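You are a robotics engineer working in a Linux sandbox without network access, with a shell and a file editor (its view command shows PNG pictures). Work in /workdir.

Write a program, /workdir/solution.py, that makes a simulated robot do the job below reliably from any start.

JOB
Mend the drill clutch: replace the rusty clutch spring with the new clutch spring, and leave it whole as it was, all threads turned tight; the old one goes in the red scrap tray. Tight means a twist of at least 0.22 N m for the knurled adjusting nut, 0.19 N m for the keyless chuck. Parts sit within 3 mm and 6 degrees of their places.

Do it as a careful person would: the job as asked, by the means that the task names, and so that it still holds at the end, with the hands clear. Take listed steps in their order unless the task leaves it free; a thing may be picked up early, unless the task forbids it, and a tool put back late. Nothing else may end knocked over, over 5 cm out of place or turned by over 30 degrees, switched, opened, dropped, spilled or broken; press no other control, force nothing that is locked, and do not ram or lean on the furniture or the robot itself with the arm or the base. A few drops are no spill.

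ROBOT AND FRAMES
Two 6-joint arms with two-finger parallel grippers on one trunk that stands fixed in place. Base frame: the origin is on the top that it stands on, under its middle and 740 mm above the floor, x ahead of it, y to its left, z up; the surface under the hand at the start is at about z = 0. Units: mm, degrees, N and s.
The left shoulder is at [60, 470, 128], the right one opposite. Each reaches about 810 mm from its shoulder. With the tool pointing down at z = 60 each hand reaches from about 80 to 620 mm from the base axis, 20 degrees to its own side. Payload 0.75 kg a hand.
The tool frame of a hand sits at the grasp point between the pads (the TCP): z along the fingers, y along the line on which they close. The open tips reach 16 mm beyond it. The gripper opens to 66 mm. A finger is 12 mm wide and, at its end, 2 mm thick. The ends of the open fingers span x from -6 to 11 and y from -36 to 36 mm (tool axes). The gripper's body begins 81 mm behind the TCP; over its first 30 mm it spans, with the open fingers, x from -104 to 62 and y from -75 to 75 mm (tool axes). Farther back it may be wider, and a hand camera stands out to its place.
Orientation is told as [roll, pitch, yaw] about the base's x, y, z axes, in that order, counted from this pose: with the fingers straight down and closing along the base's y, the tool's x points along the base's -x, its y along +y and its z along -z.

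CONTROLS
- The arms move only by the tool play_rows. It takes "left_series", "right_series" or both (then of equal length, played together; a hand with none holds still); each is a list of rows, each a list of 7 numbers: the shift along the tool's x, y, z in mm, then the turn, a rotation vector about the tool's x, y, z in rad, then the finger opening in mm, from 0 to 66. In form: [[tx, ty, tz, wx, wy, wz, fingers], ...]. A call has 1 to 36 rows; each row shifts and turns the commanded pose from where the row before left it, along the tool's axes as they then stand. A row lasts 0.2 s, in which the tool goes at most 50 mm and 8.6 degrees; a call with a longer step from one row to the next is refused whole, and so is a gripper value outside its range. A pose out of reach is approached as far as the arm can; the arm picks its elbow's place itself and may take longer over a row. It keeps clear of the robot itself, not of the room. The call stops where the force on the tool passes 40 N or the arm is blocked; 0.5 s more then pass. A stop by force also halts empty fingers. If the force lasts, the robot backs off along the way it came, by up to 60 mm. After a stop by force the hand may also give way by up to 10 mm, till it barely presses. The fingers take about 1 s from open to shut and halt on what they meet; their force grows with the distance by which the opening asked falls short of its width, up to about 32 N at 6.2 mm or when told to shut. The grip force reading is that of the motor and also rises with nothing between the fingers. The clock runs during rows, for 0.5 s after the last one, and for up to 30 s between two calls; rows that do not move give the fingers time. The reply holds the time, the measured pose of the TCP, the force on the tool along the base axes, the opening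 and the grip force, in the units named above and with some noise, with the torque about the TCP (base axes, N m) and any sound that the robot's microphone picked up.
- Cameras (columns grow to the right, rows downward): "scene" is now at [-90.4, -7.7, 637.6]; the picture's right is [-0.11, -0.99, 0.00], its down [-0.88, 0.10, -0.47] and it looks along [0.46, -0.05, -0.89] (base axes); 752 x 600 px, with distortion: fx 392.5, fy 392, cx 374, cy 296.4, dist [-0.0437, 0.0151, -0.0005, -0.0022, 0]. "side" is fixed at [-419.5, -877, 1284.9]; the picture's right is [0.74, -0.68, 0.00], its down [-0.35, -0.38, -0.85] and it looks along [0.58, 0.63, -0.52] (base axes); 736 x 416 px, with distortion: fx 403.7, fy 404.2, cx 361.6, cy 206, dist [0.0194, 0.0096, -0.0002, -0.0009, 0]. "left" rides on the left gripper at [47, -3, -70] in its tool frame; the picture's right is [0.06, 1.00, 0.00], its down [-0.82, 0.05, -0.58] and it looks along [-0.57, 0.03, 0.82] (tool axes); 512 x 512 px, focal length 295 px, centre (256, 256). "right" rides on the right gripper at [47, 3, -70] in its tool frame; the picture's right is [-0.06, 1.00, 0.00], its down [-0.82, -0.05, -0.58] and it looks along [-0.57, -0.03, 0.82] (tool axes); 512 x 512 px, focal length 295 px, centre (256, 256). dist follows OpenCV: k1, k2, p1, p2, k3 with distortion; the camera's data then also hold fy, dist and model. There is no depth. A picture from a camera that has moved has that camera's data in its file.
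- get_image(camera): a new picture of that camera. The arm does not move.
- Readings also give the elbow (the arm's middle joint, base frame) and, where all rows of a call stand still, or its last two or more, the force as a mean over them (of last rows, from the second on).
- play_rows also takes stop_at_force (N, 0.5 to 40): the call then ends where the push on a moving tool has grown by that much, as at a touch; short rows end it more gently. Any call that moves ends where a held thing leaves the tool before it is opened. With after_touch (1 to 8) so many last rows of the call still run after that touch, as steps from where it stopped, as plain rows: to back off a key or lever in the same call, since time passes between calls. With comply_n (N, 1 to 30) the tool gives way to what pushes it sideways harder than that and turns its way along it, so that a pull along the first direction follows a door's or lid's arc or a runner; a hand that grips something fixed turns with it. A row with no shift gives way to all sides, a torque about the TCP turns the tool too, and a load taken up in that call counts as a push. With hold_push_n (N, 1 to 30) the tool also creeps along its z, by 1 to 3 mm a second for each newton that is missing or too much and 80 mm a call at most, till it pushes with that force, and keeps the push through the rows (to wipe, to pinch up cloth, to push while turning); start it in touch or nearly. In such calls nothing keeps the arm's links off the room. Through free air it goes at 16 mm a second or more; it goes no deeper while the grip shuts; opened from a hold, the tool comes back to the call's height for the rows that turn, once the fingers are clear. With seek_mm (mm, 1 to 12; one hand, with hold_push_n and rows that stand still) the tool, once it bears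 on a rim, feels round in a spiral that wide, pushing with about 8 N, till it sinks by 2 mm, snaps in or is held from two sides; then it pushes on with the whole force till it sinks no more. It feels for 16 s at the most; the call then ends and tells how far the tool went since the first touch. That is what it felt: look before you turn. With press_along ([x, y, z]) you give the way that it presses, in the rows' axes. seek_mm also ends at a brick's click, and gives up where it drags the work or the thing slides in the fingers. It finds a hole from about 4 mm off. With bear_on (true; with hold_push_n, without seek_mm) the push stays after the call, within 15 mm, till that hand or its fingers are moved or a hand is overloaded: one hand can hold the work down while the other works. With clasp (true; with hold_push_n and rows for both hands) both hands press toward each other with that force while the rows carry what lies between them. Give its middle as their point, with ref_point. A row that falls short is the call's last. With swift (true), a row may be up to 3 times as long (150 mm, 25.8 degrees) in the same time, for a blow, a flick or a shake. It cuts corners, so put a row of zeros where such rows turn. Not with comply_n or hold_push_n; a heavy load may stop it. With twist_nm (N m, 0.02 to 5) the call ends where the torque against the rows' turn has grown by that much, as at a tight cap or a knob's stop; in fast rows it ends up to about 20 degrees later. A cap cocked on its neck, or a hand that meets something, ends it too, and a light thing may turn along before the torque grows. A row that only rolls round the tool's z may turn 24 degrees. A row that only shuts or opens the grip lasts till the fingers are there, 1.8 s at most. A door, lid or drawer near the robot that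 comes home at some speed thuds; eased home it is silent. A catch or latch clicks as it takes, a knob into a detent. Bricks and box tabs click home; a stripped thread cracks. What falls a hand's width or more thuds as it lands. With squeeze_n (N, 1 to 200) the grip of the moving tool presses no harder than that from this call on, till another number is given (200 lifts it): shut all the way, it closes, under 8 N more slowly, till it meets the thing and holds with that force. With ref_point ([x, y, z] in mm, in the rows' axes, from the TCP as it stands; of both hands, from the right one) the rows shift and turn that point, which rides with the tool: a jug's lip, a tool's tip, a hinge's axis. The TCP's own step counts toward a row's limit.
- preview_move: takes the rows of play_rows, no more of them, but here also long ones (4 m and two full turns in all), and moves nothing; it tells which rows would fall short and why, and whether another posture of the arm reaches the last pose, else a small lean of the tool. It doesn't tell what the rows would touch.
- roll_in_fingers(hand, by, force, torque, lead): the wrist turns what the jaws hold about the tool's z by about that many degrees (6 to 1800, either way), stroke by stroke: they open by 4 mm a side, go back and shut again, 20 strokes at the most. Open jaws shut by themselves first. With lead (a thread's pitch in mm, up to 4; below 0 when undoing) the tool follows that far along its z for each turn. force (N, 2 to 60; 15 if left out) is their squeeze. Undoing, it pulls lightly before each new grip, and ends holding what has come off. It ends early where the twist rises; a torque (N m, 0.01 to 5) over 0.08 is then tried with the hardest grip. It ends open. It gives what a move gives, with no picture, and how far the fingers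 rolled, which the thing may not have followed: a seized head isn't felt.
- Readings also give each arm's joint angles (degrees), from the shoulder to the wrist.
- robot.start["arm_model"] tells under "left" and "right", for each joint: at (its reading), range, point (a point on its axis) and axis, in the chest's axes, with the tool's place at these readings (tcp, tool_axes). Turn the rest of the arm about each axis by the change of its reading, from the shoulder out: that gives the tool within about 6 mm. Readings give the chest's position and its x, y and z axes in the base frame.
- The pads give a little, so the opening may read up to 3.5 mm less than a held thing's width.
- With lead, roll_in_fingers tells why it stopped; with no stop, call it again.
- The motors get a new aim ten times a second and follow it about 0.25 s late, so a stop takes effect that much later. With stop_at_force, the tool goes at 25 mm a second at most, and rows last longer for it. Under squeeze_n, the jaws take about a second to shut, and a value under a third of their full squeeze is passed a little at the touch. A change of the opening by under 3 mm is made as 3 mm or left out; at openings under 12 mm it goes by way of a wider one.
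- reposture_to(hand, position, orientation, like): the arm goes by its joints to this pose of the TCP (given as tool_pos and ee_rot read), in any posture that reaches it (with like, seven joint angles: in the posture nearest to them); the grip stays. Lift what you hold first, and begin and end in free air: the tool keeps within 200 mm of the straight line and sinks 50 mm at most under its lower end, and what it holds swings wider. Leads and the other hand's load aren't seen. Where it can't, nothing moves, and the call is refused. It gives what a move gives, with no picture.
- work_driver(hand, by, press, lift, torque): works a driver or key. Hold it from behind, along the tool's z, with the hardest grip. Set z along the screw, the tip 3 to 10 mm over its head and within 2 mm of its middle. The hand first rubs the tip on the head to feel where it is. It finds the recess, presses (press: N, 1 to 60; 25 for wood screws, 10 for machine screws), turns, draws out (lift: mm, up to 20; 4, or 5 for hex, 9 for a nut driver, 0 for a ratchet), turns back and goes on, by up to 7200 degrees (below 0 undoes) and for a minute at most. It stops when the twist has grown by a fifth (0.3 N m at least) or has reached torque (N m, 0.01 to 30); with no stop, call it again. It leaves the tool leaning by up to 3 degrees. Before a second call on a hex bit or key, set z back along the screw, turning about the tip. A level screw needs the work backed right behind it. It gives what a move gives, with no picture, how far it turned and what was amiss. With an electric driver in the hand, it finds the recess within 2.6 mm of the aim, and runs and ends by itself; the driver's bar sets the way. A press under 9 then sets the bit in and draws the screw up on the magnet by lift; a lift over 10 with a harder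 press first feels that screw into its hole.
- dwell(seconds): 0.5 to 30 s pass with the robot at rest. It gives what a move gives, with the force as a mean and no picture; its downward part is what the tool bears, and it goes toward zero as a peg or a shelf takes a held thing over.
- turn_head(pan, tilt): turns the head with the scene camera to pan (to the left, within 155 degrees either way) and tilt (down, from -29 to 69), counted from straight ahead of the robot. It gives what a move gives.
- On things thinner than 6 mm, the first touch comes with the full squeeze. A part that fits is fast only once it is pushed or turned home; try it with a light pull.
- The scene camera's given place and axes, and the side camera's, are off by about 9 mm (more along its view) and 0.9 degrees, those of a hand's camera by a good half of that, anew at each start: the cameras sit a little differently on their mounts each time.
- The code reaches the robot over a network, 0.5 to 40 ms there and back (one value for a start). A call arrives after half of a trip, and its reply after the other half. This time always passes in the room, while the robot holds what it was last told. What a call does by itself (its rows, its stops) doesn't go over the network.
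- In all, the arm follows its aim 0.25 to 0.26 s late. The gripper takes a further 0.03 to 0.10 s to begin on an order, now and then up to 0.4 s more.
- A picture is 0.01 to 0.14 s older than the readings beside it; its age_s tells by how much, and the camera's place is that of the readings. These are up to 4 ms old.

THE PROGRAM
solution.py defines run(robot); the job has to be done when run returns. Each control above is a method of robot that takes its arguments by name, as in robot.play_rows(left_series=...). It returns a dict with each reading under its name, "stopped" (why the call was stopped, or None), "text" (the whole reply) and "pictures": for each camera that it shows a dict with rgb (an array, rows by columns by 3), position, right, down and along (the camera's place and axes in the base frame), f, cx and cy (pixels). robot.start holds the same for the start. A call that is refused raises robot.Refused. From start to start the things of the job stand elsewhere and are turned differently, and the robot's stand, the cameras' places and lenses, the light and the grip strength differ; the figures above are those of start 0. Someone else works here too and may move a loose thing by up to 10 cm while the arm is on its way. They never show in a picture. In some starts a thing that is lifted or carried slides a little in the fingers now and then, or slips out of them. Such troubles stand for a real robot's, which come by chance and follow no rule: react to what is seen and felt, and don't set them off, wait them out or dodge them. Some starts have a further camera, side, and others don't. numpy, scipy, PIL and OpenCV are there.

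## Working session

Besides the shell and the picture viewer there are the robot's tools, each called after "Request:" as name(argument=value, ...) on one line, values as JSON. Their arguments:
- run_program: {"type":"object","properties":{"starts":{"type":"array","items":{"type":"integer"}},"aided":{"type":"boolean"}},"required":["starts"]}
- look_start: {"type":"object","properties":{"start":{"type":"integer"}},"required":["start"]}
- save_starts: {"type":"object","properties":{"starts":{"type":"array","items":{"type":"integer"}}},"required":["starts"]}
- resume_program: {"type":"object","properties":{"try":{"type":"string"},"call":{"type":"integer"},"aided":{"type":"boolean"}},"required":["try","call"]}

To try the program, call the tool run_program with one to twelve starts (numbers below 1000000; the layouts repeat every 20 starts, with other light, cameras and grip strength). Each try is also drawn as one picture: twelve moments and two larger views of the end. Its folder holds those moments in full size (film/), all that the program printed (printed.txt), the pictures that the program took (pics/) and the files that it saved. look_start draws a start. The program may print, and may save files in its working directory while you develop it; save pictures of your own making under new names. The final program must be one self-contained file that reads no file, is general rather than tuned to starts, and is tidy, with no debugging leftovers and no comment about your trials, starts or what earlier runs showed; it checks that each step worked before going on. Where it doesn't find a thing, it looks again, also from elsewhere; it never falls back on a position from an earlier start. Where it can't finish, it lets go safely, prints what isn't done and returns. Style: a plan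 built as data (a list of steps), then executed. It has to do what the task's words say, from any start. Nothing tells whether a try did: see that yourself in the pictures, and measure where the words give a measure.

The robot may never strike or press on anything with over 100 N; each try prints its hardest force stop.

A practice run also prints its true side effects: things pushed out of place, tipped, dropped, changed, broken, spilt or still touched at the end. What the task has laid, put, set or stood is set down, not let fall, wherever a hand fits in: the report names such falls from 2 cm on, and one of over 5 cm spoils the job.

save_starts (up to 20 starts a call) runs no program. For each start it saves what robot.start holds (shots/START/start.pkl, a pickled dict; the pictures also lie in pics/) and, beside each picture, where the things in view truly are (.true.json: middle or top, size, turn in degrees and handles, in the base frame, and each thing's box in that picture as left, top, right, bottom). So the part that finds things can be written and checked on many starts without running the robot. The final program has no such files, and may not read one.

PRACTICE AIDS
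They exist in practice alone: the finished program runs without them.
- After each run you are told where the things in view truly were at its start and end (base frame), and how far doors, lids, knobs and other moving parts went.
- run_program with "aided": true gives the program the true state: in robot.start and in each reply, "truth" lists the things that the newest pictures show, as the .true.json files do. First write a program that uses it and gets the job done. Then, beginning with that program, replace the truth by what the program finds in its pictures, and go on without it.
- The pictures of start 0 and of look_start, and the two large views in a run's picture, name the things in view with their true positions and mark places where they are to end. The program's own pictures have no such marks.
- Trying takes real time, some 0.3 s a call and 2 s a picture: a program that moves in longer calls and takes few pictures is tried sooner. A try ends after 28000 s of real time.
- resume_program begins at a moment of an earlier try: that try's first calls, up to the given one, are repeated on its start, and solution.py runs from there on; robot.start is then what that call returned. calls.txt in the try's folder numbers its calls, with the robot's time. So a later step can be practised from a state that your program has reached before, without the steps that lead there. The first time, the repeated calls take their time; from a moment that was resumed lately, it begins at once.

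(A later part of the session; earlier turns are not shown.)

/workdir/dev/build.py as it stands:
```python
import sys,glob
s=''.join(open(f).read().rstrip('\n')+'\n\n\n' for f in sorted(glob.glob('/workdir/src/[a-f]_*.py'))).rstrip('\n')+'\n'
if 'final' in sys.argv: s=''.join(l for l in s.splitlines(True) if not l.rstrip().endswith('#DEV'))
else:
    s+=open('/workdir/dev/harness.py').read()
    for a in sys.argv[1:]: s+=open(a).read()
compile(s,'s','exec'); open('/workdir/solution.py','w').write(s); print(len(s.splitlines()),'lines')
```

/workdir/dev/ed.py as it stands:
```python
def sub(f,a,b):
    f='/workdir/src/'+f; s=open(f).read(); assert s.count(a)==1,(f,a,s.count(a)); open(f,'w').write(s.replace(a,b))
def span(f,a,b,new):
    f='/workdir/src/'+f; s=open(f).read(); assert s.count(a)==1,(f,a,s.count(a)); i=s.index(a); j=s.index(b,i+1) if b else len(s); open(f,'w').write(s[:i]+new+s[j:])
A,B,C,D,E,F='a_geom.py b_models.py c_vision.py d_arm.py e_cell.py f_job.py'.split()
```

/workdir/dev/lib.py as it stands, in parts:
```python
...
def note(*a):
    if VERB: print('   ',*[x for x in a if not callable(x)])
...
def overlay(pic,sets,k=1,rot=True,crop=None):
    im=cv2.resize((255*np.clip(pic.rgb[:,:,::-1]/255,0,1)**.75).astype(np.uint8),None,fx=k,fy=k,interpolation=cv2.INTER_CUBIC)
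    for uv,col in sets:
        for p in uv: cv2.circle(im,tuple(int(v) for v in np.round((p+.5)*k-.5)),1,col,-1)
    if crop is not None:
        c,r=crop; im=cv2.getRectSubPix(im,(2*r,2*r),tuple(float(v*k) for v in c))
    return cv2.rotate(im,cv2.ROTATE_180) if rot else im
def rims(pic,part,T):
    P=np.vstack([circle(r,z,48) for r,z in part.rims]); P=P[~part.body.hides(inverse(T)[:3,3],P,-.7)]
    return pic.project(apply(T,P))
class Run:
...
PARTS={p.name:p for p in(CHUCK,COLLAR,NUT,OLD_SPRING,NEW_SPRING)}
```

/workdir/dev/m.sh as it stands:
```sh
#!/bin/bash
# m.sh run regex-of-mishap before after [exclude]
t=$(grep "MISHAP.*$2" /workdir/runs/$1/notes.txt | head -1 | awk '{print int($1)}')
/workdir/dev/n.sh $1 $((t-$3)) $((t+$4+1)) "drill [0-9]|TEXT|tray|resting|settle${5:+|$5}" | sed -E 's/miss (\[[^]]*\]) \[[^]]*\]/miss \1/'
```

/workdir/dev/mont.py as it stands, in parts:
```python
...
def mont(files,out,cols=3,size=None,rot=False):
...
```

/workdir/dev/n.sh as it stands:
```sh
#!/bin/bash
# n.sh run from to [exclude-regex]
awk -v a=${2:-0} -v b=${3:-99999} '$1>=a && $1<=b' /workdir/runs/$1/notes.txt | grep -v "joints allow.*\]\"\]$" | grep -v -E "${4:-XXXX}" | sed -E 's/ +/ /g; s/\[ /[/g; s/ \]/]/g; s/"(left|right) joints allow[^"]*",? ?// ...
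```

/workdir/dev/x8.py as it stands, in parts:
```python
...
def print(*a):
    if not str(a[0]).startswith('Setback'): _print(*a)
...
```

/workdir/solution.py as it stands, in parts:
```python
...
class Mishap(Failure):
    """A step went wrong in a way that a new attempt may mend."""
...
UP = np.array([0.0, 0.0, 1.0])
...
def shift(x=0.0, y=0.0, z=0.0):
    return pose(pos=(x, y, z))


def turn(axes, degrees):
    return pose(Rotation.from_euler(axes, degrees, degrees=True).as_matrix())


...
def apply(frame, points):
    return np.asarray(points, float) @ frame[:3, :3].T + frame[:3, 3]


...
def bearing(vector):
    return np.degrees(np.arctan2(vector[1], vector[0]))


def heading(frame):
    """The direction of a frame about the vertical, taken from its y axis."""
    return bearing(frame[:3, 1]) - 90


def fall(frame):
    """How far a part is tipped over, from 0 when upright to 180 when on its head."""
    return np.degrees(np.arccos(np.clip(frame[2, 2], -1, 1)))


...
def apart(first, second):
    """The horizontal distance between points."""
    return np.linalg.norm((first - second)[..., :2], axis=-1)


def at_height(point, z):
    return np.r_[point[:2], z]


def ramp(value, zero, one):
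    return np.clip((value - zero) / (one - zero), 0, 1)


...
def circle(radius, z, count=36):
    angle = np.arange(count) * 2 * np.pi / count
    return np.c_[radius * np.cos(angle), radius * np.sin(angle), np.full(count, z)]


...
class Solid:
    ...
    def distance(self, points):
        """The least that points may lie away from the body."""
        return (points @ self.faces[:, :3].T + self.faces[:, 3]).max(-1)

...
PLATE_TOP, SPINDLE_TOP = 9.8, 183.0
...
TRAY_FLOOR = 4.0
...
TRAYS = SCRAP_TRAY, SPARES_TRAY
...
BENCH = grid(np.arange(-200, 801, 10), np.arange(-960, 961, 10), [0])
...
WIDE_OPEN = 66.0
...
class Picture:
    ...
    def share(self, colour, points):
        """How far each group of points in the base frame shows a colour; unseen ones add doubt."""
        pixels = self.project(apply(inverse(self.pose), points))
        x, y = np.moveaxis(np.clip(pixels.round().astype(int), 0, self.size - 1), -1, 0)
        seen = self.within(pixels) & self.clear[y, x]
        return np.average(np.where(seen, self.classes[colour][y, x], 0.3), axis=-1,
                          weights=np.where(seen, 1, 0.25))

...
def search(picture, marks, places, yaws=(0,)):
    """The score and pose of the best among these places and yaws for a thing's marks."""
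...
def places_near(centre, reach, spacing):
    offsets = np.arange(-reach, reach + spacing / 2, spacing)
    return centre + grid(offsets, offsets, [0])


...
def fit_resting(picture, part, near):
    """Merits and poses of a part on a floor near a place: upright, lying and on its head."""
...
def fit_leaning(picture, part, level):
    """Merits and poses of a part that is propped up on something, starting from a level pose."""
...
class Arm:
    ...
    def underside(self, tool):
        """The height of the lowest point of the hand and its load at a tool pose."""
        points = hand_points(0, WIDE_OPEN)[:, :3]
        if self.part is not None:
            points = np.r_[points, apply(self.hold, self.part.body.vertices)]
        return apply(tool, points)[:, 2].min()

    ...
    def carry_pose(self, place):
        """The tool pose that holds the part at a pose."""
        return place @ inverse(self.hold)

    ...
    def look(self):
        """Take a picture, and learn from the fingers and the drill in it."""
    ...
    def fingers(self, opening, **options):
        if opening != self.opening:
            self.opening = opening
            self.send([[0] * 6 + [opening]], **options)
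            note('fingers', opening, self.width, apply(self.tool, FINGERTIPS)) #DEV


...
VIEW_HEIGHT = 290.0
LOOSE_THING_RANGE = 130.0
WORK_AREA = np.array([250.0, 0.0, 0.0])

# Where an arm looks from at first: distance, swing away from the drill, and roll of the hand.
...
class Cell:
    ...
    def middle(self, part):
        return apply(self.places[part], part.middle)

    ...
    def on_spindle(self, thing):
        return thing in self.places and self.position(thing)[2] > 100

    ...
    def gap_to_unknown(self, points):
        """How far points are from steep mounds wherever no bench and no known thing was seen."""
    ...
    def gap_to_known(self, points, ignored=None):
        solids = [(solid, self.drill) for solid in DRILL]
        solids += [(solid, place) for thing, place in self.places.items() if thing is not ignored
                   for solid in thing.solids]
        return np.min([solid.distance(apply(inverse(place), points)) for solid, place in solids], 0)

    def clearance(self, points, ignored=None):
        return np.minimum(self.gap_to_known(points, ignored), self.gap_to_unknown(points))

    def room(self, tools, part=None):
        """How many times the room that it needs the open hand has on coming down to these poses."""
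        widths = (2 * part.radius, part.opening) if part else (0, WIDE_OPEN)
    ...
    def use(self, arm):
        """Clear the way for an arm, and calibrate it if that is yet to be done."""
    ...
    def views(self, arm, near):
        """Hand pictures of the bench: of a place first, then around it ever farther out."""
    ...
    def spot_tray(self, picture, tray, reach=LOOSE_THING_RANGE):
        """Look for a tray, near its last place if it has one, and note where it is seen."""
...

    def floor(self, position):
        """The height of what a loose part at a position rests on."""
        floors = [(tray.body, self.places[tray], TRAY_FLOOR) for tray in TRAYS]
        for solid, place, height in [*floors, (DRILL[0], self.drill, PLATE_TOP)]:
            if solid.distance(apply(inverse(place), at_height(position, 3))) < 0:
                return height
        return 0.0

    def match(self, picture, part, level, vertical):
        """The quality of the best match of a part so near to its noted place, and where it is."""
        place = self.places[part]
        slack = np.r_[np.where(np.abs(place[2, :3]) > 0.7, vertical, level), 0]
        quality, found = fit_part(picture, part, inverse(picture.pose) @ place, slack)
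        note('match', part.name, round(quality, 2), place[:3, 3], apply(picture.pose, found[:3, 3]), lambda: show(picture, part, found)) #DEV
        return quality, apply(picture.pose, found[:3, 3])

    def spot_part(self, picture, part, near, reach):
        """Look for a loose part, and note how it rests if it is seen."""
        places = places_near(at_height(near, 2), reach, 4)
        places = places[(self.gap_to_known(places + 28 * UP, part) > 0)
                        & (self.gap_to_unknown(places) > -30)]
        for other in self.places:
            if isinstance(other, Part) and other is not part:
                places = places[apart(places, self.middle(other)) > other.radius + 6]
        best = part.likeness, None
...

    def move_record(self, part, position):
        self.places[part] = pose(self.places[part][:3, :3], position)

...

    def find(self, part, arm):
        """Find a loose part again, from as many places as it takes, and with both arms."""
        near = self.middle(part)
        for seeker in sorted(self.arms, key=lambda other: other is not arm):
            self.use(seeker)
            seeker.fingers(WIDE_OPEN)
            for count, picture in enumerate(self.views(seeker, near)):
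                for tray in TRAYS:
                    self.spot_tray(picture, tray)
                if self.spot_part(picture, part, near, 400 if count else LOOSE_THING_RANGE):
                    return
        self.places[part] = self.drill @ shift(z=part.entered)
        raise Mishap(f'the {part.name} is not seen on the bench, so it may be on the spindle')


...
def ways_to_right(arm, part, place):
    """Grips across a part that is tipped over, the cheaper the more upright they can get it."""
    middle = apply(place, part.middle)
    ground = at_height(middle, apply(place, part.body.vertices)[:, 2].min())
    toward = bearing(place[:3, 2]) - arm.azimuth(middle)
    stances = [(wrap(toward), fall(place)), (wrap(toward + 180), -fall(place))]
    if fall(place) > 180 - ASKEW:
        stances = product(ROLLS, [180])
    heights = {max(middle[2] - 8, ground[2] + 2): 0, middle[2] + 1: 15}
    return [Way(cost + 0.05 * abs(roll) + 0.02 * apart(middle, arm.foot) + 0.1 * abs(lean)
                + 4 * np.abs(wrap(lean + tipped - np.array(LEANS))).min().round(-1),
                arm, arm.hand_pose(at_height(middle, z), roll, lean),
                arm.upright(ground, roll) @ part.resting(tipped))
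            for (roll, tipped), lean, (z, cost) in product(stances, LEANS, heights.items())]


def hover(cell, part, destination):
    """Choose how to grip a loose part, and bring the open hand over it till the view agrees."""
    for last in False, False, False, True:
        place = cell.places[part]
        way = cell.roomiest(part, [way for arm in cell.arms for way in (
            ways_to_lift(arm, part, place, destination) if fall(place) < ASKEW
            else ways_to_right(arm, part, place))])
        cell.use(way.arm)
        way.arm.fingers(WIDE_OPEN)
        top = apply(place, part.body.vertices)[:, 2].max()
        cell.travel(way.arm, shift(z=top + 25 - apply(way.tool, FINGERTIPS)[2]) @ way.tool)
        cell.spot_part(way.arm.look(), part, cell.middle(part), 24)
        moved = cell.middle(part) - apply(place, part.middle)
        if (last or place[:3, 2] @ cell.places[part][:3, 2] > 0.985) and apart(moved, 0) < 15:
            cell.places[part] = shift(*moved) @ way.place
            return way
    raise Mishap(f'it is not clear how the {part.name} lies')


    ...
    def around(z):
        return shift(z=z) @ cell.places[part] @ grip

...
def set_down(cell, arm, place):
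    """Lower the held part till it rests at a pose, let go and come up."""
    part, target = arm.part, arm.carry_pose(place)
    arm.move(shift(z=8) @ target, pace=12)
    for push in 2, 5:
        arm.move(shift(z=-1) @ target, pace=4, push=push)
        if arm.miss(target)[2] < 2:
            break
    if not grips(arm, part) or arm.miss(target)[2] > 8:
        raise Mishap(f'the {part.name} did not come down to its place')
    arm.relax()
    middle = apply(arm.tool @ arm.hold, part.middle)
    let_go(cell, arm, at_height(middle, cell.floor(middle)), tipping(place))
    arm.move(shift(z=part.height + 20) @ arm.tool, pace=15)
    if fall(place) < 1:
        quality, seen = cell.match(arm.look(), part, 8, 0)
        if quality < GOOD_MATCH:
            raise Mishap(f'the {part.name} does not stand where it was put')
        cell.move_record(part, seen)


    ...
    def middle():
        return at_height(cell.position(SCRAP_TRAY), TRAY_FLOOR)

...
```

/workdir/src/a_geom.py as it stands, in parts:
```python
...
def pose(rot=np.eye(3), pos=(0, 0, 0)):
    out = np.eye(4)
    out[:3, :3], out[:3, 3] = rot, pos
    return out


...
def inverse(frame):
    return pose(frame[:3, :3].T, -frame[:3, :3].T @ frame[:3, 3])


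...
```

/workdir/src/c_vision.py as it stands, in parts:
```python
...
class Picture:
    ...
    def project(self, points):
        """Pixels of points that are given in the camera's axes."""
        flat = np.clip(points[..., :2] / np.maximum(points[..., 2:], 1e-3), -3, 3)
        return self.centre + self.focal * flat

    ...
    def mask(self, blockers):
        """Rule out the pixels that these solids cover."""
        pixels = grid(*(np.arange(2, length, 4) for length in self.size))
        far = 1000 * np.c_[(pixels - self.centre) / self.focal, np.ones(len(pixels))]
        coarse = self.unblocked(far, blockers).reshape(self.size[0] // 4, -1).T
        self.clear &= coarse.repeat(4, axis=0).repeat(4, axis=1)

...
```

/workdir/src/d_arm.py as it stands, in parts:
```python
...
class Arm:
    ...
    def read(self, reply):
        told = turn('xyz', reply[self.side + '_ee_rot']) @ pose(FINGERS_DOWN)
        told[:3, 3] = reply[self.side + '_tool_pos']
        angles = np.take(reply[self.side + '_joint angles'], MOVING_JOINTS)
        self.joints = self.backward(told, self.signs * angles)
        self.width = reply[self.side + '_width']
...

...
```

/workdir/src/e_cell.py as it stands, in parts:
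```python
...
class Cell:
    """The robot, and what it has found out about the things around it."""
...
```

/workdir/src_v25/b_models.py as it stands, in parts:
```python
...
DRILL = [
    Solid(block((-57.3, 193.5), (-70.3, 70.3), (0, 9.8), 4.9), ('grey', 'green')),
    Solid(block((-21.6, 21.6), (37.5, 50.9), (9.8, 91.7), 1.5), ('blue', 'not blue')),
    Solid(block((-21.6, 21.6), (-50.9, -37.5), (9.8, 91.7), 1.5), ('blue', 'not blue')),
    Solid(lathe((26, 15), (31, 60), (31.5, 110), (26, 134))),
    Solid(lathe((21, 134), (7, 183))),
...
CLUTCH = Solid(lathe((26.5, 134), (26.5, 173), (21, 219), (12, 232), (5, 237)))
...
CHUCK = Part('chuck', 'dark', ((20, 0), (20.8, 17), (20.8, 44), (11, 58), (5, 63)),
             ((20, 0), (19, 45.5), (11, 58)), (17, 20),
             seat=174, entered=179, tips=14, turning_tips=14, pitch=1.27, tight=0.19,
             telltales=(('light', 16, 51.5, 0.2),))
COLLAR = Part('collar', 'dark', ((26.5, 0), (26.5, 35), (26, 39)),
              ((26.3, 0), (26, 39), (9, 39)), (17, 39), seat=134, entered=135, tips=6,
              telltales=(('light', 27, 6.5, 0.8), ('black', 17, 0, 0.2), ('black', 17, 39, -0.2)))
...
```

```bash
cd /workdir; cat > dev/e67.py <<'E'
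from ed import *
span(E,'''    def spot_part(self, picture, part, near, reach):''','''    def move_record(''','''    def resting_places(self, picture, part, near, reach):
        """Where a loose part may be: on or by a known thing, or with the mat seen around it."""
        span = part.radius + part.height / 2
        places = places_near(at_height(near, 2), reach, 4)
        on_mat = picture.share('green', places[:, None] + circle(span + 10, 0, 12)) > 0.4
        places = places[on_mat | (self.gap_to_known(places, part) < span)]
        for other in self.places:
            if isinstance(other, Part) and other is not part:
                places = places[apart(places, self.middle(other)) > other.radius + 6]
        return places[self.gap_to_known(places + 28 * UP, part) > 0]

    def spot_part(self, picture, part, near, reach):
        """The merit and pose of the best likeness of a loose part; its noted pose if none is seen."""
        places, noted = self.resting_places(picture, part, near, reach), self.places[part]
        best = part.likeness, noted
        for _ in range(6):
            if best[0] > SURE_LIKENESS or not len(places):
                break
            score, place = search(picture, part.marks, places)
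            note('spot', part.name, round(score, 2), place[:3, 3]) #DEV
            if score < 0.72:
                break
            position = at_height(place[:3, 3], self.floor(place[:3, 3]))
            fits = list(fit_resting(picture, part, position))
            if self.gap_to_known(position + 5 * UP, part) < part.radius + part.height / 2:
                fits += [fit for _, level in fits for fit in fit_leaning(picture, part, level)]
            note('resting', part.name, [(round(float(s), 2), round(fall(p))) for s, p in fits[:3] + sorted(fits[3:], key=merit)[-2:]]) #DEV
            score, place = max(fits, key=merit)
            if not part.telltales and place[:3, 2] @ noted[:3, 2] < -0.05:
                place = place @ part.turned_over
            place = place @ turn('z', heading(noted) * (fall(place) < 1))
            score += 0.2 * ramp(apart(apply(place, part.middle), near), 60, 20)
            best = max(best, (score, place), key=merit)
            places = places[apart(places, position) > 40]
        if best[0] > part.likeness: note('found', part.name, best[0], apply(best[1], part.middle), fall(best[1]), bearing(best[1][:3, 2])) #DEV
        return best

''')
span(E,'''    def find(self, part, arm):''',None,'''    def sightings(self, part, arm):
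        """The likenesses of a loose part in one view after another, of this arm and the other."""
        near = self.middle(part)
        for seeker in sorted(self.arms, key=lambda other: other is not arm):
            self.use(seeker)
            seeker.fingers(WIDE_OPEN)
            for count, picture in enumerate(self.views(seeker, near)):
                for tray in TRAYS:
                    self.spot_tray(picture, tray)
                yield self.spot_part(picture, part, near, 400 if count else LOOSE_THING_RANGE)

    def find(self, part, arm):
        """Find a loose part again, looking from as many places as it takes to be sure."""
        best = part.likeness, self.drill @ shift(z=part.entered)
        for sighting in self.sightings(part, arm):
            best = max(best, sighting, key=merit)
            if best[0] > SURE_LIKENESS:
                break
        self.places[part] = best[1]
        if self.on_spindle(part):
            raise Mishap(f'the {part.name} is not seen on the bench, so it may be on the spindle')
''')
sub(E,'''LOOSE_THING_RANGE = 130.0
''','''LOOSE_THING_RANGE = 130.0
SURE_LIKENESS = 1.5
''')
sub(F,'''        cell.spot_part(way.arm.look(), part, cell.middle(part), 24)
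''','''        _, cell.places[part] = cell.spot_part(way.arm.look(), part, cell.middle(part), 24)
''')
sub(E,'''    def clearance(self, points, ignored=None):
        return np.minimum(self.gap_to_known(points, ignored), self.gap_to_unknown(points))
''','''    def clearance(self, points, ignored=None):
        """How far points are from everything, including a wall at the far edge of the bench."""
        to_wall = np.percentile(BENCH[self.bare, 0], 99) - points[..., 0]
        return np.min([self.gap_to_known(points, ignored), self.gap_to_unknown(points), to_wall], 0)
''')
sub(F,'''    part, target = arm.part, arm.carry_pose(place)
''','''    part, target = arm.part, arm.carry_pose(place)
    overhang = apply(place, part.body.vertices)[:, 2].min() - arm.underside(target)
    target = shift(z=max(overhang - 1, 0)) @ target
''')
E
cd dev && python3 e67.py && cd .. && python3 dev/build.py final && python3 dev/names.py long;  awk 'length>100{print FILENAME": "FNR": "$0}' solution.py; python3 dev/build.py; grep -n "def Run\|class Run" -A22 dev/lib.py | head -60
```

```text
1868 lines
undefined {'part', 'self'} unused {'run'}
unused attrs {'__init__', '__post_init__'}
unknown attrs set()
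long [1252]
solution.py: 1252:         """The merit and pose of the best likeness of a loose part; its noted pose if none is seen."""
1937 lines
27:class Run:
28-    def __init__(s,name):
29-        s.name=name; d=pickle.load(open('/workdir/runs/%s/log.pkl'%name,'rb')); s.start,s.log,s.show=d[:3]; s.poses=d[3] if len(d)>3 else {}; s.bare=d[4] if len(d)>4 else None
30-        s.pics=[(i,o['pictures'][k['camera']]) for i,(n,k,o) in enumerate(s.log) if n=='get_image']
31-    def data(s,p):
32-        d=dict(s.pics[p][1]); d['rgb']=cv2.imdecode(d['rgb'],1); return d
33-    def truth(s,p): return {t['name']:t for t in s.log[s.pics[p][0]][2].get('truth',[])}
34-    def picture(s,p):
35-        pic=Picture(s.data(p)); m=s.poses.get(p)
36-        if m:
37-            pic.pose=m['pose']; view=inverse(m['mount'])
38-            pic.blockers=[(FINGER_BODY, view@np.diag([1,k,1,1])@shift(y=m['width']/2)) for k in(1,-1)]
39-        return pic
40-PARTS={p.name:p for p in(CHUCK,COLLAR,NUT,OLD_SPRING,NEW_SPRING)}
```

```bash
cd /workdir/dev; cat > e68.py <<'E'
from ed import *
sub(E,'''        """Where a loose part may be: on or by a known thing, or with the mat seen around it."""''','''        """Where a loose part may be: by a known thing, or with the mat or a tray seen around it."""''')
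sub(E,'''        on_mat = picture.share('green', places[:, None] + circle(span + 10, 0, 12)) > 0.4
        places = places[on_mat | (''','''        framed = picture.share('coloured', places[:, None] + circle(span + 10, 0, 12)) > 0.4
        places = places[framed | (''')
sub(E,'''"""The merit and pose of the best likeness of a loose part; its noted pose if none is seen."""''','''"""The merit and pose of the best likeness of a loose part, or else its noted pose."""''')
E
python3 e68.py; cd ..; python3 dev/build.py; cd dev; head -26 lib.py | cut -c1-200; cat > an62.py <<'E'
from lib import *
import re,glob,time
def cell_at(R,p):
    m=R.poses[p]; c=Cell.__new__(Cell); c.drill=m['drill']; c.bare=R.bare
    T={t.name:t for t in (*TRAYS,*PARTS.values())}; c.places={T[n]:v for n,v in m['places'].items()}
    pic=R.picture(p); pic.mask(pic.blockers); d=inverse(pic.pose)@c.drill; pic.mask([(s,d) for s in (*DRILL[1:],CLUTCH)])
    return c,pic
if __name__=='__main__':
  for name,ps,part in (('050_start4',(95,96,99),COLLAR),('049_start6',(26,),CHUCK),('050_start2',(96,),COLLAR)):
    R=Run(name)
    for p in ps:
        c,pic=cell_at(R,p); t=time.time(); s,T=c.spot_part(pic,part,c.middle(part),400); print(name,p,round(s,2),apply(T,part.middle),round(time.time()-t,1))
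E
python3 an62.py
```

```text
1937 lines
import sys,pickle,glob,os,time
import numpy as np
np.set_printoptions(precision=2,suppress=True,linewidth=200)
for _f in sorted(glob.glob('/workdir/src/[a-f]_*.py')): exec(compile(open(_f).read(),_f,'exec'))
VERB=False
def note(*a):
    if VERB: print('   ',*[x for x in a if not callable(x)])
from mont import mont
from lay import truth
from data import load
def start(s): return pickle.load(open('/workdir/shots/%d/start.pkl'%s,'rb'))
class FakeCell:
    def __init__(s,st):
        class R: start=st
        s.robot=R; s.drill=None
    def picture(s,side): return Picture(s.data)
def overlay(pic,sets,k=1,rot=True,crop=None):
    im=cv2.resize((255*np.clip(pic.rgb[:,:,::-1]/255,0,1)**.75).astype(np.uint8),None,fx=k,fy=k,interpolation=cv2.INTER_CUBIC)
    for uv,col in sets:
        for p in uv: cv2.circle(im,tuple(int(v) for v in np.round((p+.5)*k-.5)),1,col,-1)
    if crop is not None:
        c,r=crop; im=cv2.getRectSubPix(im,(2*r,2*r),tuple(float(v*k) for v in c))
    return cv2.rotate(im,cv2.ROTATE_180) if rot else im
def rims(pic,part,T):
    P=np.vstack([circle(r,z,48) for r,z in part.rims]); P=P[~part.body.hides(inverse(T)[:3,3],P,-.7)]
    return pic.project(apply(T,P))
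050_start4 95 1.46 [459.03 168.94  26.5 ] 8.0
050_start4 96 1.44 [452.53 232.44  26.5 ] 4.9
050_start4 99 1.49 [480.87 223.02  26.5 ] 1.4
049_start6 26 1.3 [244.86 -26.54  31.5 ] 1.2
050_start2 96 1.45 [393.19 320.4   26.5 ] 3.3
```

```bash
cd /workdir/dev; cat > an63.py <<'E'
from an62 import *
ims=[]
for name,p in (('050_start4',95),('050_start4',96),('050_start4',99),('050_start2',96)):
    R=Run(name); c,pic=cell_at(R,p); part=COLLAR
    pl=c.resting_places(pic,part,c.middle(part),400)[::7]; s,T=c.spot_part(pic,part,c.middle(part),400)
    ims.append(np.ascontiguousarray(overlay(pic,[(pic.project(apply(inverse(pic.pose),pl)),(0,255,255)),(rims(pic,part,inverse(pic.pose)@T),(255,0,255))],rot=False)))
mont(ims,'/workdir/pics/a.png',2)
E
python3 an63.py
```

```text
(no output)
```

View /workdir/pics/a.png

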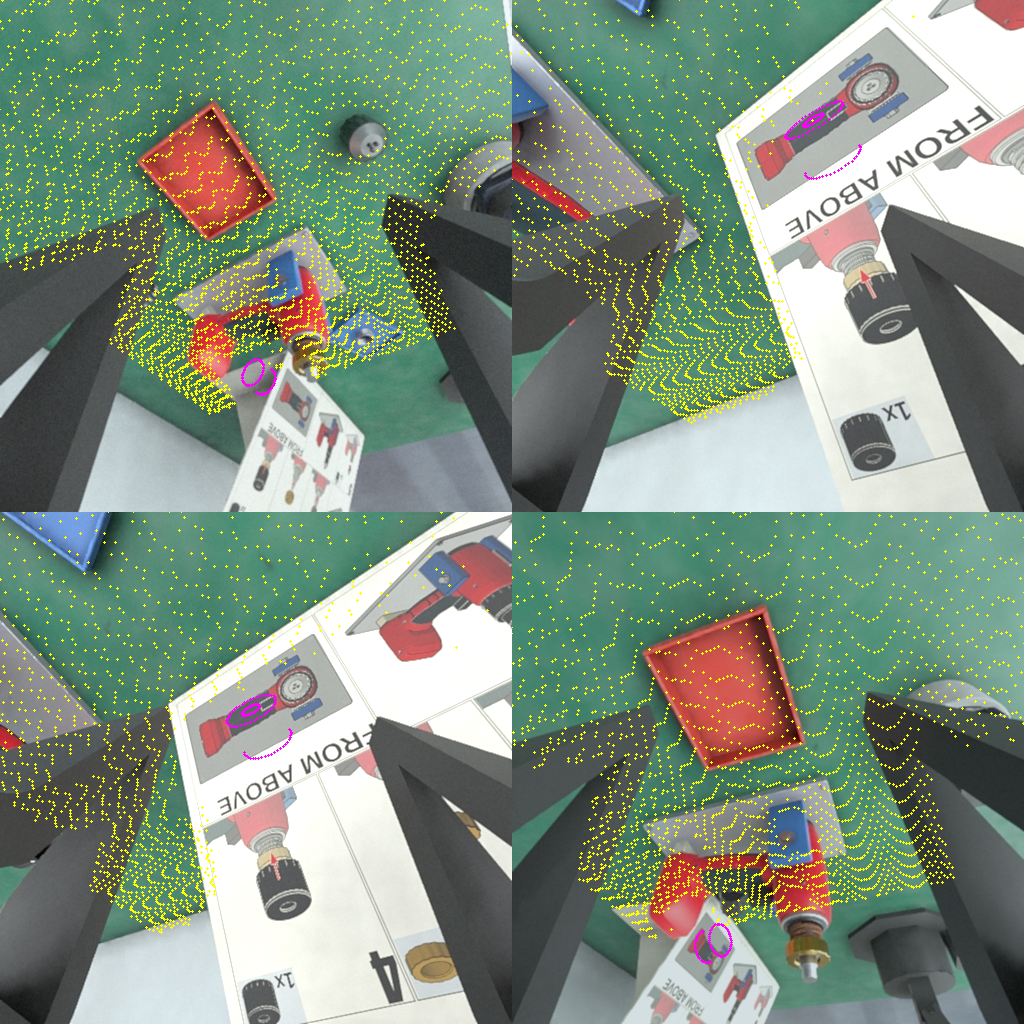

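```bash
cd /workdir/dev; cat > e69.py <<'E'
from ed import *
span(E,'''    def floor(self, position):''','''    def match(''','''    def floors(self, places):
        """The height of each tray's floor and of the plate, and how far places are from it."""
        floors = [(tray.body, self.places[tray], TRAY_FLOOR) for tray in TRAYS]
        return [(height, solid.distance(apply(inverse(place), places * [1, 1, 0] + 3 * UP)))
                for solid, place, height in [*floors, (DRILL[0], self.drill, PLATE_TOP)]]

    def floor(self, position):
        """The height of what a loose part at a position rests on."""
        return next((height for height, gap in self.floors(position) if gap < 0), 0.0)

''')
span(E,'''    def resting_places(''','''    def spot_part(''','''    def may_rest(self, picture, part, places):
        """Whether a part may be at these places: by a tray or the plate, or with mat all around."""
        span = part.radius + part.height / 2
        rings = (places * [1, 1, 0])[..., None, :] + circle(span + 10, 0, 12)
        gaps = [gap for _, gap in self.floors(places)]
        return (np.min(gaps, axis=0) < span) | (picture.share('green', rings) > 0.4)

''')
sub(E,'''        places, noted = self.resting_places(picture, part, near, reach), self.places[part]
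''','''        places, noted = places_near(at_height(near, 2), reach, 4), self.places[part]
        places = places[self.may_rest(picture, part, places)
                        & (self.gap_to_known(places + 28 * UP, part) > 0)]
        for other in self.places:
            if isinstance(other, Part) and other is not part:
                places = places[apart(places, self.middle(other)) > other.radius + 6]
''')
sub(E,'''            score += 0.2 * ramp(apart(apply(place, part.middle), near), 60, 20)
            best = max(best, (score, place), key=merit)
''','''            middle = apply(place, part.middle)
            if self.may_rest(picture, part, middle):
                best = max(best, (score + 0.2 * ramp(apart(middle, near), 60, 20), place), key=merit)
''')
E
python3 e69.py; python3 an62.py; cd ..; python3 dev/build.py final && python3 dev/names.py long;  awk 'length>100{print FILENAME": "FNR": "$0}' solution.py
```

```text
050_start4 95 1.42 [228.32 144.37  32.31] 7.5
050_start4 96 1.3 [459.03 168.94  26.5 ] 4.8
050_start4 99 1.3 [451.87 234.52  26.5 ] 1.3
049_start6 26 1.3 [244.86 -26.54  31.5 ] 0.5
050_start2 96 1.3 [126.69 -86.1   19.5 ] 3.1
1872 lines
undefined {'part', 'self'} unused {'run'}
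unused attrs {'__init__', '__post_init__'}
unknown attrs set()
long [1274]
solution.py: 1274:                 best = max(best, (score + 0.2 * ramp(apart(middle, near), 60, 20), place), key=merit)
```

```bash
cd /workdir/dev; cat > e70.py <<'E'
from ed import *
sub(E,'''            if self.may_rest(picture, part, middle):
                best = max(best, (score + 0.2 * ramp(apart(middle, near), 60, 20), place), key=merit)
''','''            score += 0.2 * ramp(apart(middle, near), 60, 20)
            if score > best[0] and self.may_rest(picture, part, middle):
                best = score, place
''')
E
python3 e70.py; cd ..; python3 dev/build.py final && python3 dev/names.py long; python3 dev/build.py; tail -5 solution.py | cut -c1-100
```

```text
1873 lines
undefined {'part', 'self'} unused {'run'}
unused attrs {'__post_init__', '__init__'}
unknown attrs set()
long []
1942 lines
        open('notes.txt', 'w').write('\n'.join(_N) + '\n')
        for n, k, o in _LOG:
            for d in o.get('pictures', {}).values(): d['rgb'] = cv2.imencode('.png', np.ascontiguous
        pickle.dump((robot.start, _LOG, _SHOW, _POSES, _ST['cell'].bare if 'cell' in _ST else None),
        print('clock', _ST['clock'], 'calls', len(_LOG), 'pics', _ST['pic'] + 1, 'cpu %.0f' % (time.
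```

Request:
run_program(starts=[1012,1013,1014,1015,1016,1017,1018,1019,1020,1021,1022,1023])

```text
start 1012: the program ran to its end; ended at 648 s after 422 calls; force stops 0; side effects: none; picture: runs/051_start1012/film.png
truly, at the start (base frame, mm): clutch spring middle [336.0, 266.0, 12.0], turned -58.0 degrees; clutch collar middle [280.0, 50.0, 154.0], turned -90.0 degrees; keyless chuck middle [280.0, 50.0, 206.0], turned -90.0 degrees; red scrap tray top [290.0, -150.0, 4.0], turned -90.0 degrees; spares tray middle [336.0, 266.0, 6.0], turned -58.0 degrees; leaflet middle [603.0, 349.0, 133.0], turned -82.0 degrees
truly, at the end (base frame, mm): clutch spring middle [280.0, 50.0, 148.0], turned -130.0 degrees; clutch collar middle [280.0, 50.0, 154.0], turned -90.0 degrees; keyless chuck middle [280.0, 50.0, 206.0], turned 95.0 degrees; rusty clutch spring middle [290.0, -154.0, 12.0], turned -103.0 degrees; red scrap tray top [290.0, -150.0, 4.0], turned -90.0 degrees; spares tray middle [336.0, 266.0, 6.0], turned -58.0 degrees; leaflet middle [603.0, 349.0, 133.0], turned -82.0 degrees
Setback: the chuck is no longer where it was.
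The new spring is in, the drill is whole and tight, and the old spring is scrapped.
clock 648.3 calls 422 pics 81 cpu 62

start 1013: the program ran to its end; ended at 413 s after 227 calls; force stops 0; side effects: none; picture: runs/051_start1013/film.png
truly, at the start (base frame, mm): clutch spring middle [202.0, 156.0, 12.0], turned -93.0 degrees; clutch collar middle [280.0, 0.0, 154.0], turned -90.0 degrees; keyless chuck middle [280.0, 0.0, 206.0], turned -90.0 degrees; red scrap tray top [290.0, -200.0, 4.0], turned -90.0 degrees; leaflet middle [499.0, 336.0, 133.0], turned -100.0 degrees; scrap tray middle [290.0, -200.0, 13.0], turned -90.0 degrees
truly, at the end (base frame, mm): clutch spring middle [202.0, 156.0, 12.0], turned -93.0 degrees; knurled adjusting nut middle [414.0, -38.0, 30.0], turned 9.0 degrees; clutch collar middle [377.0, -417.0, 20.0], turned -148.0 degrees; keyless chuck middle [114.0, -176.0, 32.0], turned 89.0 degrees; rusty clutch spring middle [280.0, 0.0, 148.0], turned -90.0 degrees; red scrap tray top [290.0, -200.0, 4.0], turned -90.0 degrees; leaflet middle [499.0, 336.0, 133.0], turned -100.0 degrees; scrap tray middle [290.0, -200.0, 13.0], turned -90.0 degrees
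Setback: the right arm was stopped: stopped in row 5 (right hand): the held thing left the tool; the commanded pose is now the measured one.
Setback: the hands find no room at the adjusting nut.
Setback: the hands find no room at the adjusting nut.
Setback: the hands find no room at the adjusting nut.
Setback: the hands find no room at the adjusting nut.
Setback: the hands find no room at the adjusting nut.
Setback: the hands find no room at the adjusting nut.
Setback: the hands find no room at the adjusting nut.
Setback: the hands find no room at the adjusting nut.
Could not set the nut aside: it went wrong again and again.
Not done: set the nut aside; put the rusty spring in the scrap tray; put the new spring on; put the nut on; screw the nut tight; put the collar on; press the collar home; put the chuck on; screw the chuck tight.
clock 413.3 calls 227 pics 62 cpu 73

start 1014: the program ran to its end; ended at 646 s after 433 calls; force stops 0; side effects: none; picture: runs/051_start1014/film.png
truly, at the start (base frame, mm): clutch spring middle [244.0, 178.0, 12.0], turned -75.0 degrees; clutch collar middle [180.0, 0.0, 154.0], turned -90.0 degrees; keyless chuck middle [180.0, 0.0, 206.0], turned -90.0 degrees; red scrap tray top [190.0, -200.0, 4.0], turned -90.0 degrees; scrap tray middle [190.0, -200.0, 13.0], turned -90.0 degrees; spares tray middle [244.0, 178.0, 6.0], turned -75.0 degrees; leaflet middle [566.0, 195.0, 133.0], turned -90.0 degrees
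truly, at the end (base frame, mm): clutch spring middle [179.0, 1.0, 148.0], turned -139.0 degrees; clutch collar middle [180.0, 0.0, 154.0], turned -91.0 degrees; keyless chuck middle [180.0, 0.0, 206.0], turned 71.0 degrees; rusty clutch spring middle [189.0, -200.0, 12.0], turned -86.0 degrees; red scrap tray top [190.0, -200.0, 4.0], turned -90.0 degrees; scrap tray middle [190.0, -200.0, 13.0], turned -90.0 degrees
The new spring is in, the drill is whole and tight, and the old spring is scrapped.
clock 645.5 calls 433 pics 73 cpu 36

start 1015: the program ran to its end; ended at 651 s after 439 calls; force stops 0; side effects: none; picture: runs/051_start1015/film.png
truly, at the start (base frame, mm): clutch spring middle [138.0, 169.0, 12.0], turned -65.0 degrees; clutch collar middle [230.0, 0.0, 154.0], turned -90.0 degrees; keyless chuck middle [230.0, 0.0, 206.0], turned -90.0 degrees; red scrap tray top [240.0, -200.0, 4.0], turned -90.0 degrees; leaflet middle [527.0, 317.0, 133.0], turned -79.0 degrees; scrap tray middle [240.0, -200.0, 13.0], turned -90.0 degrees
truly, at the end (base frame, mm): clutch spring middle [230.0, 1.0, 148.0], turned 1.0 degrees; clutch collar middle [230.0, 0.0, 154.0], turned -90.0 degrees; keyless chuck middle [230.0, 0.0, 206.0], turned 71.0 degrees; rusty clutch spring middle [240.0, -200.0, 12.0], turned -119.0 degrees; red scrap tray top [240.0, -200.0, 4.0], turned -90.0 degrees; leaflet middle [527.0, 317.0, 133.0], turned -79.0 degrees; scrap tray middle [240.0, -200.0, 13.0], turned -90.0 degrees
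Setback: the adjusting nut is no longer where it was.
The new spring is in, the drill is whole and tight, and the old spring is scrapped.
clock 651.2 calls 439 pics 76 cpu 37

start 1016: the program ran to its end; ended at 622 s after 406 calls; force stops 0; side effects: none; picture: runs/051_start1016/film.png
truly, at the start (base frame, mm): clutch spring middle [244.0, 224.0, 12.0], turned -119.0 degrees; clutch collar middle [230.0, 50.0, 154.0], turned -90.0 degrees; keyless chuck middle [230.0, 50.0, 206.0], turned -90.0 degrees; red scrap tray top [240.0, -150.0, 4.0], turned -90.0 degrees; spares tray middle [244.0, 224.0, 6.0], turned -119.0 degrees; leaflet middle [503.0, 369.0, 133.0], turned -100.0 degrees
truly, at the end (base frame, mm): clutch collar middle [230.0, 50.0, 154.0], turned -89.0 degrees; keyless chuck middle [230.0, 50.0, 206.0], turned 53.0 degrees; rusty clutch spring middle [238.0, -149.0, 12.0], turned -102.0 degrees; red scrap tray top [240.0, -150.0, 4.0], turned -90.0 degrees; leaflet middle [503.0, 369.0, 133.0], turned -100.0 degrees; spares tray middle [244.0, 224.0, 6.0], turned -119.0 degrees; scrap tray middle [240.0, -150.0, 13.0], turned -90.0 degrees
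The new spring is in, the drill is whole and tight, and the old spring is scrapped.
clock 622.3 calls 406 pics 73 cpu 35

start 1017: the program ran to its end; ended at 597 s after 415 calls; force stops 0; side effects: none; picture: runs/051_start1017/film.png
truly, at the start (base frame, mm): clutch spring middle [337.0, 224.0, 12.0], turned -115.0 degrees; clutch collar middle [230.0, 50.0, 154.0], turned -90.0 degrees; keyless chuck middle [230.0, 50.0, 206.0], turned -90.0 degrees; red scrap tray top [240.0, -150.0, 4.0], turned -90.0 degrees; leaflet middle [579.0, 316.0, 133.0], turned -81.0 degrees; spares tray middle [337.0, 224.0, 6.0], turned -115.0 degrees
truly, at the end (base frame, mm): clutch spring middle [230.0, 51.0, 148.0], turned -172.0 degrees; clutch collar middle [230.0, 50.0, 154.0], turned -96.0 degrees; keyless chuck middle [230.0, 50.0, 206.0], turned 69.0 degrees; red scrap tray top [240.0, -150.0, 4.0], turned -90.0 degrees; leaflet middle [579.0, 316.0, 133.0], turned -81.0 degrees; spares tray middle [337.0, 224.0, 6.0], turned -115.0 degrees
The new spring is in, the drill is whole and tight, and the old spring is scrapped.
clock 597.2 calls 415 pics 74 cpu 37

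start 1018: the program ran to its end; ended at 613 s after 422 calls; force stops 0; side effects: none; picture: runs/051_start1018/film.png
truly, at the start (base frame, mm): clutch spring middle [118.0, 312.0, 12.0], turned -66.0 degrees; clutch collar middle [180.0, 100.0, 154.0], turned -90.0 degrees; keyless chuck middle [180.0, 100.0, 206.0], turned -90.0 degrees; red scrap tray top [190.0, -100.0, 4.0], turned -90.0 degrees; leaflet middle [576.0, 276.0, 133.0], turned -89.0 degrees; spares tray middle [118.0, 312.0, 6.0], turned -66.0 degrees
truly, at the end (base frame, mm): clutch collar middle [180.0, 100.0, 154.0], turned -90.0 degrees; keyless chuck middle [180.0, 100.0, 206.0], turned 69.0 degrees; rusty clutch spring middle [193.0, -99.0, 12.0], turned -96.0 degrees; red scrap tray top [190.0, -100.0, 4.0], turned -90.0 degrees; spares tray middle [118.0, 312.0, 6.0], turned -66.0 degrees; leaflet middle [576.0, 276.0, 133.0], turned -89.0 degrees
Setback: the adjusting nut is no longer where it was.
The new spring is in, the drill is whole and tight, and the old spring is scrapped.
clock 613.0 calls 422 pics 76 cpu 36

start 1019: the program ran to its end; ended at 611 s after 417 calls; force stops 0; side effects: none; picture: runs/051_start1019/film.png
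truly, at the start (base frame, mm): clutch spring middle [80.0, 178.0, 12.0], turned -64.0 degrees; clutch collar middle [180.0, 0.0, 154.0], turned -90.0 degrees; keyless chuck middle [180.0, 0.0, 206.0], turned -90.0 degrees; red scrap tray top [190.0, -200.0, 4.0], turned -90.0 degrees; leaflet middle [510.0, 240.0, 133.0], turned -70.0 degrees; scrap tray middle [190.0, -200.0, 13.0], turned -90.0 degrees
truly, at the end (base frame, mm): clutch spring middle [180.0, 1.0, 148.0], turned -40.0 degrees; knurled adjusting nut middle [180.0, 0.0, 162.0], turned -84.0 degrees; clutch collar middle [180.0, 0.0, 154.0], turned -89.0 degrees; keyless chuck middle [180.0, 0.0, 206.0], turned 34.0 degrees; rusty clutch spring middle [191.0, -201.0, 12.0], turned -86.0 degrees; red scrap tray top [190.0, -200.0, 4.0], turned -90.0 degrees; leaflet middle [510.0, 240.0, 133.0], turned -70.0 degrees; scrap tray middle [190.0, -200.0, 13.0], turned -90.0 degrees
The new spring is in, the drill is whole and tight, and the old spring is scrapped.
clock 611.1 calls 417 pics 73 cpu 35

start 1020: the program ran to its end; ended at 643 s after 434 calls; force stops 0; side effects: none; picture: runs/051_start1020/film.png
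truly, at the start (base frame, mm): clutch spring middle [145.0, 151.0, 12.0], turned -62.0 degrees; clutch collar middle [230.0, 0.0, 154.0], turned -90.0 degrees; keyless chuck middle [230.0, 0.0, 206.0], turned -90.0 degrees; red scrap tray top [240.0, -200.0, 4.0], turned -90.0 degrees; leaflet middle [473.0, 371.0, 133.0], turned -79.0 degrees; scrap tray middle [240.0, -200.0, 13.0], turned -90.0 degrees
truly, at the end (base frame, mm): clutch spring middle [230.0, -1.0, 148.0], turned 6.0 degrees; knurled adjusting nut middle [230.0, 0.0, 162.0], turned -58.0 degrees; clutch collar middle [230.0, 0.0, 154.0], turned -90.0 degrees; keyless chuck middle [230.0, 0.0, 206.0], turned 52.0 degrees; rusty clutch spring middle [240.0, -201.0, 12.0], turned -119.0 degrees; red scrap tray top [240.0, -200.0, 4.0], turned -90.0 degrees; leaflet middle [473.0, 371.0, 133.0], turned -79.0 degrees; scrap tray middle [240.0, -200.0, 13.0], turned -90.0 degrees
Setback: the right arm was stopped: stopped in row 4 (right hand): the held thing left the tool; the commanded pose is now the measured one.
The new spring is in, the drill is whole and tight, and the old spring is scrapped.
clock 643.1 calls 434 pics 76 cpu 35

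start 1021: the program ran to its end; ended at 612 s after 416 calls; force stops 0; side effects: none; picture: runs/051_start1021/film.png
truly, at the start (base frame, mm): clutch spring middle [220.0, 87.0, 12.0], turned -72.0 degrees; clutch collar middle [280.0, -100.0, 154.0], turned -90.0 degrees; keyless chuck middle [280.0, -100.0, 206.0], turned -90.0 degrees; red scrap tray top [290.0, -300.0, 4.0], turned -90.0 degrees; scrap tray middle [290.0, -300.0, 13.0], turned -90.0 degrees
truly, at the end (base frame, mm): clutch spring middle [280.0, -100.0, 148.0], turned -62.0 degrees; clutch collar middle [280.0, -100.0, 154.0], turned -85.0 degrees; keyless chuck middle [280.0, -100.0, 206.0], turned 68.0 degrees; rusty clutch spring middle [289.0, -303.0, 12.0], turned -112.0 degrees; red scrap tray top [290.0, -300.0, 4.0], turned -90.0 degrees; scrap tray middle [290.0, -300.0, 13.0], turned -90.0 degrees
The new spring is in, the drill is whole and tight, and the old spring is scrapped.
clock 612.5 calls 416 pics 73 cpu 35

start 1022: the program ran to its end; ended at 618 s after 405 calls; force stops 0; side effects: none; picture: runs/051_start1022/film.png
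truly, at the start (base frame, mm): clutch spring middle [220.0, 258.0, 12.0], turned -108.0 degrees; clutch collar middle [180.0, 100.0, 154.0], turned -90.0 degrees; keyless chuck middle [180.0, 100.0, 206.0], turned -90.0 degrees; red scrap tray top [190.0, -100.0, 4.0], turned -90.0 degrees; leaflet middle [454.0, 416.0, 133.0], turned -91.0 degrees; spares tray middle [220.0, 258.0, 6.0], turned -108.0 degrees
truly, at the end (base frame, mm): clutch spring middle [180.0, 101.0, 148.0], turned -173.0 degrees; clutch collar middle [180.0, 100.0, 154.0], turned -93.0 degrees; keyless chuck middle [180.0, 100.0, 206.0], turned 35.0 degrees; rusty clutch spring middle [191.0, -100.0, 12.0], turned 13.0 degrees; red scrap tray top [190.0, -100.0, 4.0], turned -90.0 degrees; leaflet middle [454.0, 416.0, 133.0], turned -91.0 degrees; spares tray middle [220.0, 258.0, 6.0], turned -108.0 degrees
The new spring is in, the drill is whole and tight, and the old spring is scrapped.
clock 618.2 calls 405 pics 73 cpu 36

start 1023: the program ran to its end; ended at 628 s after 434 calls; force stops 0; side effects: none; picture: runs/051_start1023/film.png
truly, at the start (base frame, mm): clutch spring middle [162.0, 99.0, 12.0], turned -98.0 degrees; clutch collar middle [180.0, -50.0, 154.0], turned -90.0 degrees; keyless chuck middle [180.0, -50.0, 206.0], turned -90.0 degrees; red scrap tray top [190.0, -250.0, 4.0], turned -90.0 degrees; scrap tray middle [190.0, -250.0, 13.0], turned -90.0 degrees; leaflet middle [523.0, 180.0, 133.0], turned -83.0 degrees
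truly, at the end (base frame, mm): clutch collar middle [180.0, -50.0, 154.0], turned -91.0 degrees; keyless chuck middle [180.0, -50.0, 206.0], turned 70.0 degrees; rusty clutch spring middle [192.0, -246.0, 12.0], turned -75.0 degrees; red scrap tray top [190.0, -250.0, 4.0], turned -90.0 degrees; scrap tray middle [190.0, -250.0, 13.0], turned -90.0 degrees; leaflet middle [523.0, 180.0, 133.0], turned -83.0 degrees
Setback: the adjusting nut does not lie in its place on the spindle.
The new spring is in, the drill is whole and tight, and the old spring is scrapped.
clock 628.2 calls 434 pics 78 cpu 37
```

```bash
cd /workdir; cp -r src src_v26; W=170 dev/m.sh 051_start1013 "held thing" 10 10 | cut -c1-150; python3 - <<'E'
import glob,re,collections,numpy as np
S=collections.defaultdict(list); out=collections.Counter(); lifts=collections.Counter()
for f in sorted(glob.glob('runs/0[2-5]*/notes.txt')):
    if int(f[5:8]) in (44,45,46,47,49,50): continue
    L=open(f).read().splitlines(); cur=None; tot=None; name=None
    for l in L:
        if 'fingers 0 ' in l:
            if cur: S[name].append(tot)
            cur=None; w=float(l.split('fingers 0 ')[1].split()[0])
        m=re.search(r' hold (\D+) .*change \[([^\]]*)\] (\S+)',l)
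        if m:
            if not cur: cur=1; tot=np.zeros(2); name=m.group(1); lifts[name]+=1
            tot=tot+[float(m.group(2).split()[2]),float(m.group(3))]
        if 'MISHAP' in l and 'held thing' in l: out[round(w)]+=1
for k,v in S.items():
    v=np.array(v); print(k,lifts[k],'slides',sorted(np.abs(v[np.abs(v[:,0])>3.5,0]).round().astype(int).tolist()))
print('slip-outs by grip width',out)
E
```

```text
 245.3 c146 p25 fingers 0 38.60 [285. -1.8 171.7]
 246.4 c147 p25 roll right 27.58 27.20 [284.4 -3.3 169.2] [-0.1 0.3 0. 0. -0.2 0.4] w 38.60 T -0.03
 247.3 c148 p25 move right 2 [284. -3.4 178.3] miss [-0.1 0.3 -1.7]
 248.7 c149 p25 move right 4 [284.5 -4.2 193.2] miss [0.3 -0.5 -1.8]
 248.7 c150 p26 hold? 0.61
 248.7 c150 p26 hold? 0.61
 248.7 c150 p26 hold adjusting nut 0.61 [2. 0. 20.8] change [-0. 0. -1.1] 0.00
 248.7 c150 p26 ===== set the nut aside
 248.7 c150 p26 roomiest right -0.03 5.97 [481.8 -299.2 4.8] roll 0.00 lean 0.12 fall 0.00
 252.1 c151 p26 move right 19 [383.2 -96.3 196.5] miss [-96.8 203.7 151.5] stopped in row 5 (right hand): the held thing left the tool; the commanded 
 252.1 c151 p26 MISHAP the right arm was stopped: stopped in row 5 (right hand): the held thing left the tool; the commanded pose is now the measured 
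 253.6 c152 p26 fingers 59.60 59.20 [384.8 -94.2 201.2]
 254.3 c153 p26 fingers 66.00 65.90 [384.8 -94.2 201.2]
 256.6 c155 p26 move right 5 [348.1 -141.8 204.2] miss [1.1 -1.5 1.2]
 256.6 c156 p27 spot adjusting nut 0.78 [421.2 -38.3 2.]
 256.6 c156 p27 spot adjusting nut 0.71 [495.6 -155.1 2.]
 256.6 c156 p27 found adjusting nut 1.34 [421.2 -39.8 29.6] 90.00 -77.00
 260.5 c157 p27 move right 7 [303.6 -194.2 290.3] miss [1.2 0.1 0.3]
 260.5 c158 p28 spot adjusting nut 0.75 [425.8 -39. 2.]
 260.5 c158 p28 spot adjusting nut 0.71 [501.2 -206.3 2.]
chuck 165 slides [6, 8, 16, 23]
collar 149 slides [4, 6, 6, 7, 7, 9, 10]
adjusting nut 219 slides [5, 5, 5, 5, 5, 7, 8, 9, 12]
rusty spring 80 slides [6, 8, 10, 19]
new spring 79 slides [4, 4, 5, 5, 6, 6, 6, 7, 9, 10, 19]
slip-outs by grip width Counter({39: 9, 38: 3, 41: 3, 31: 2})
```

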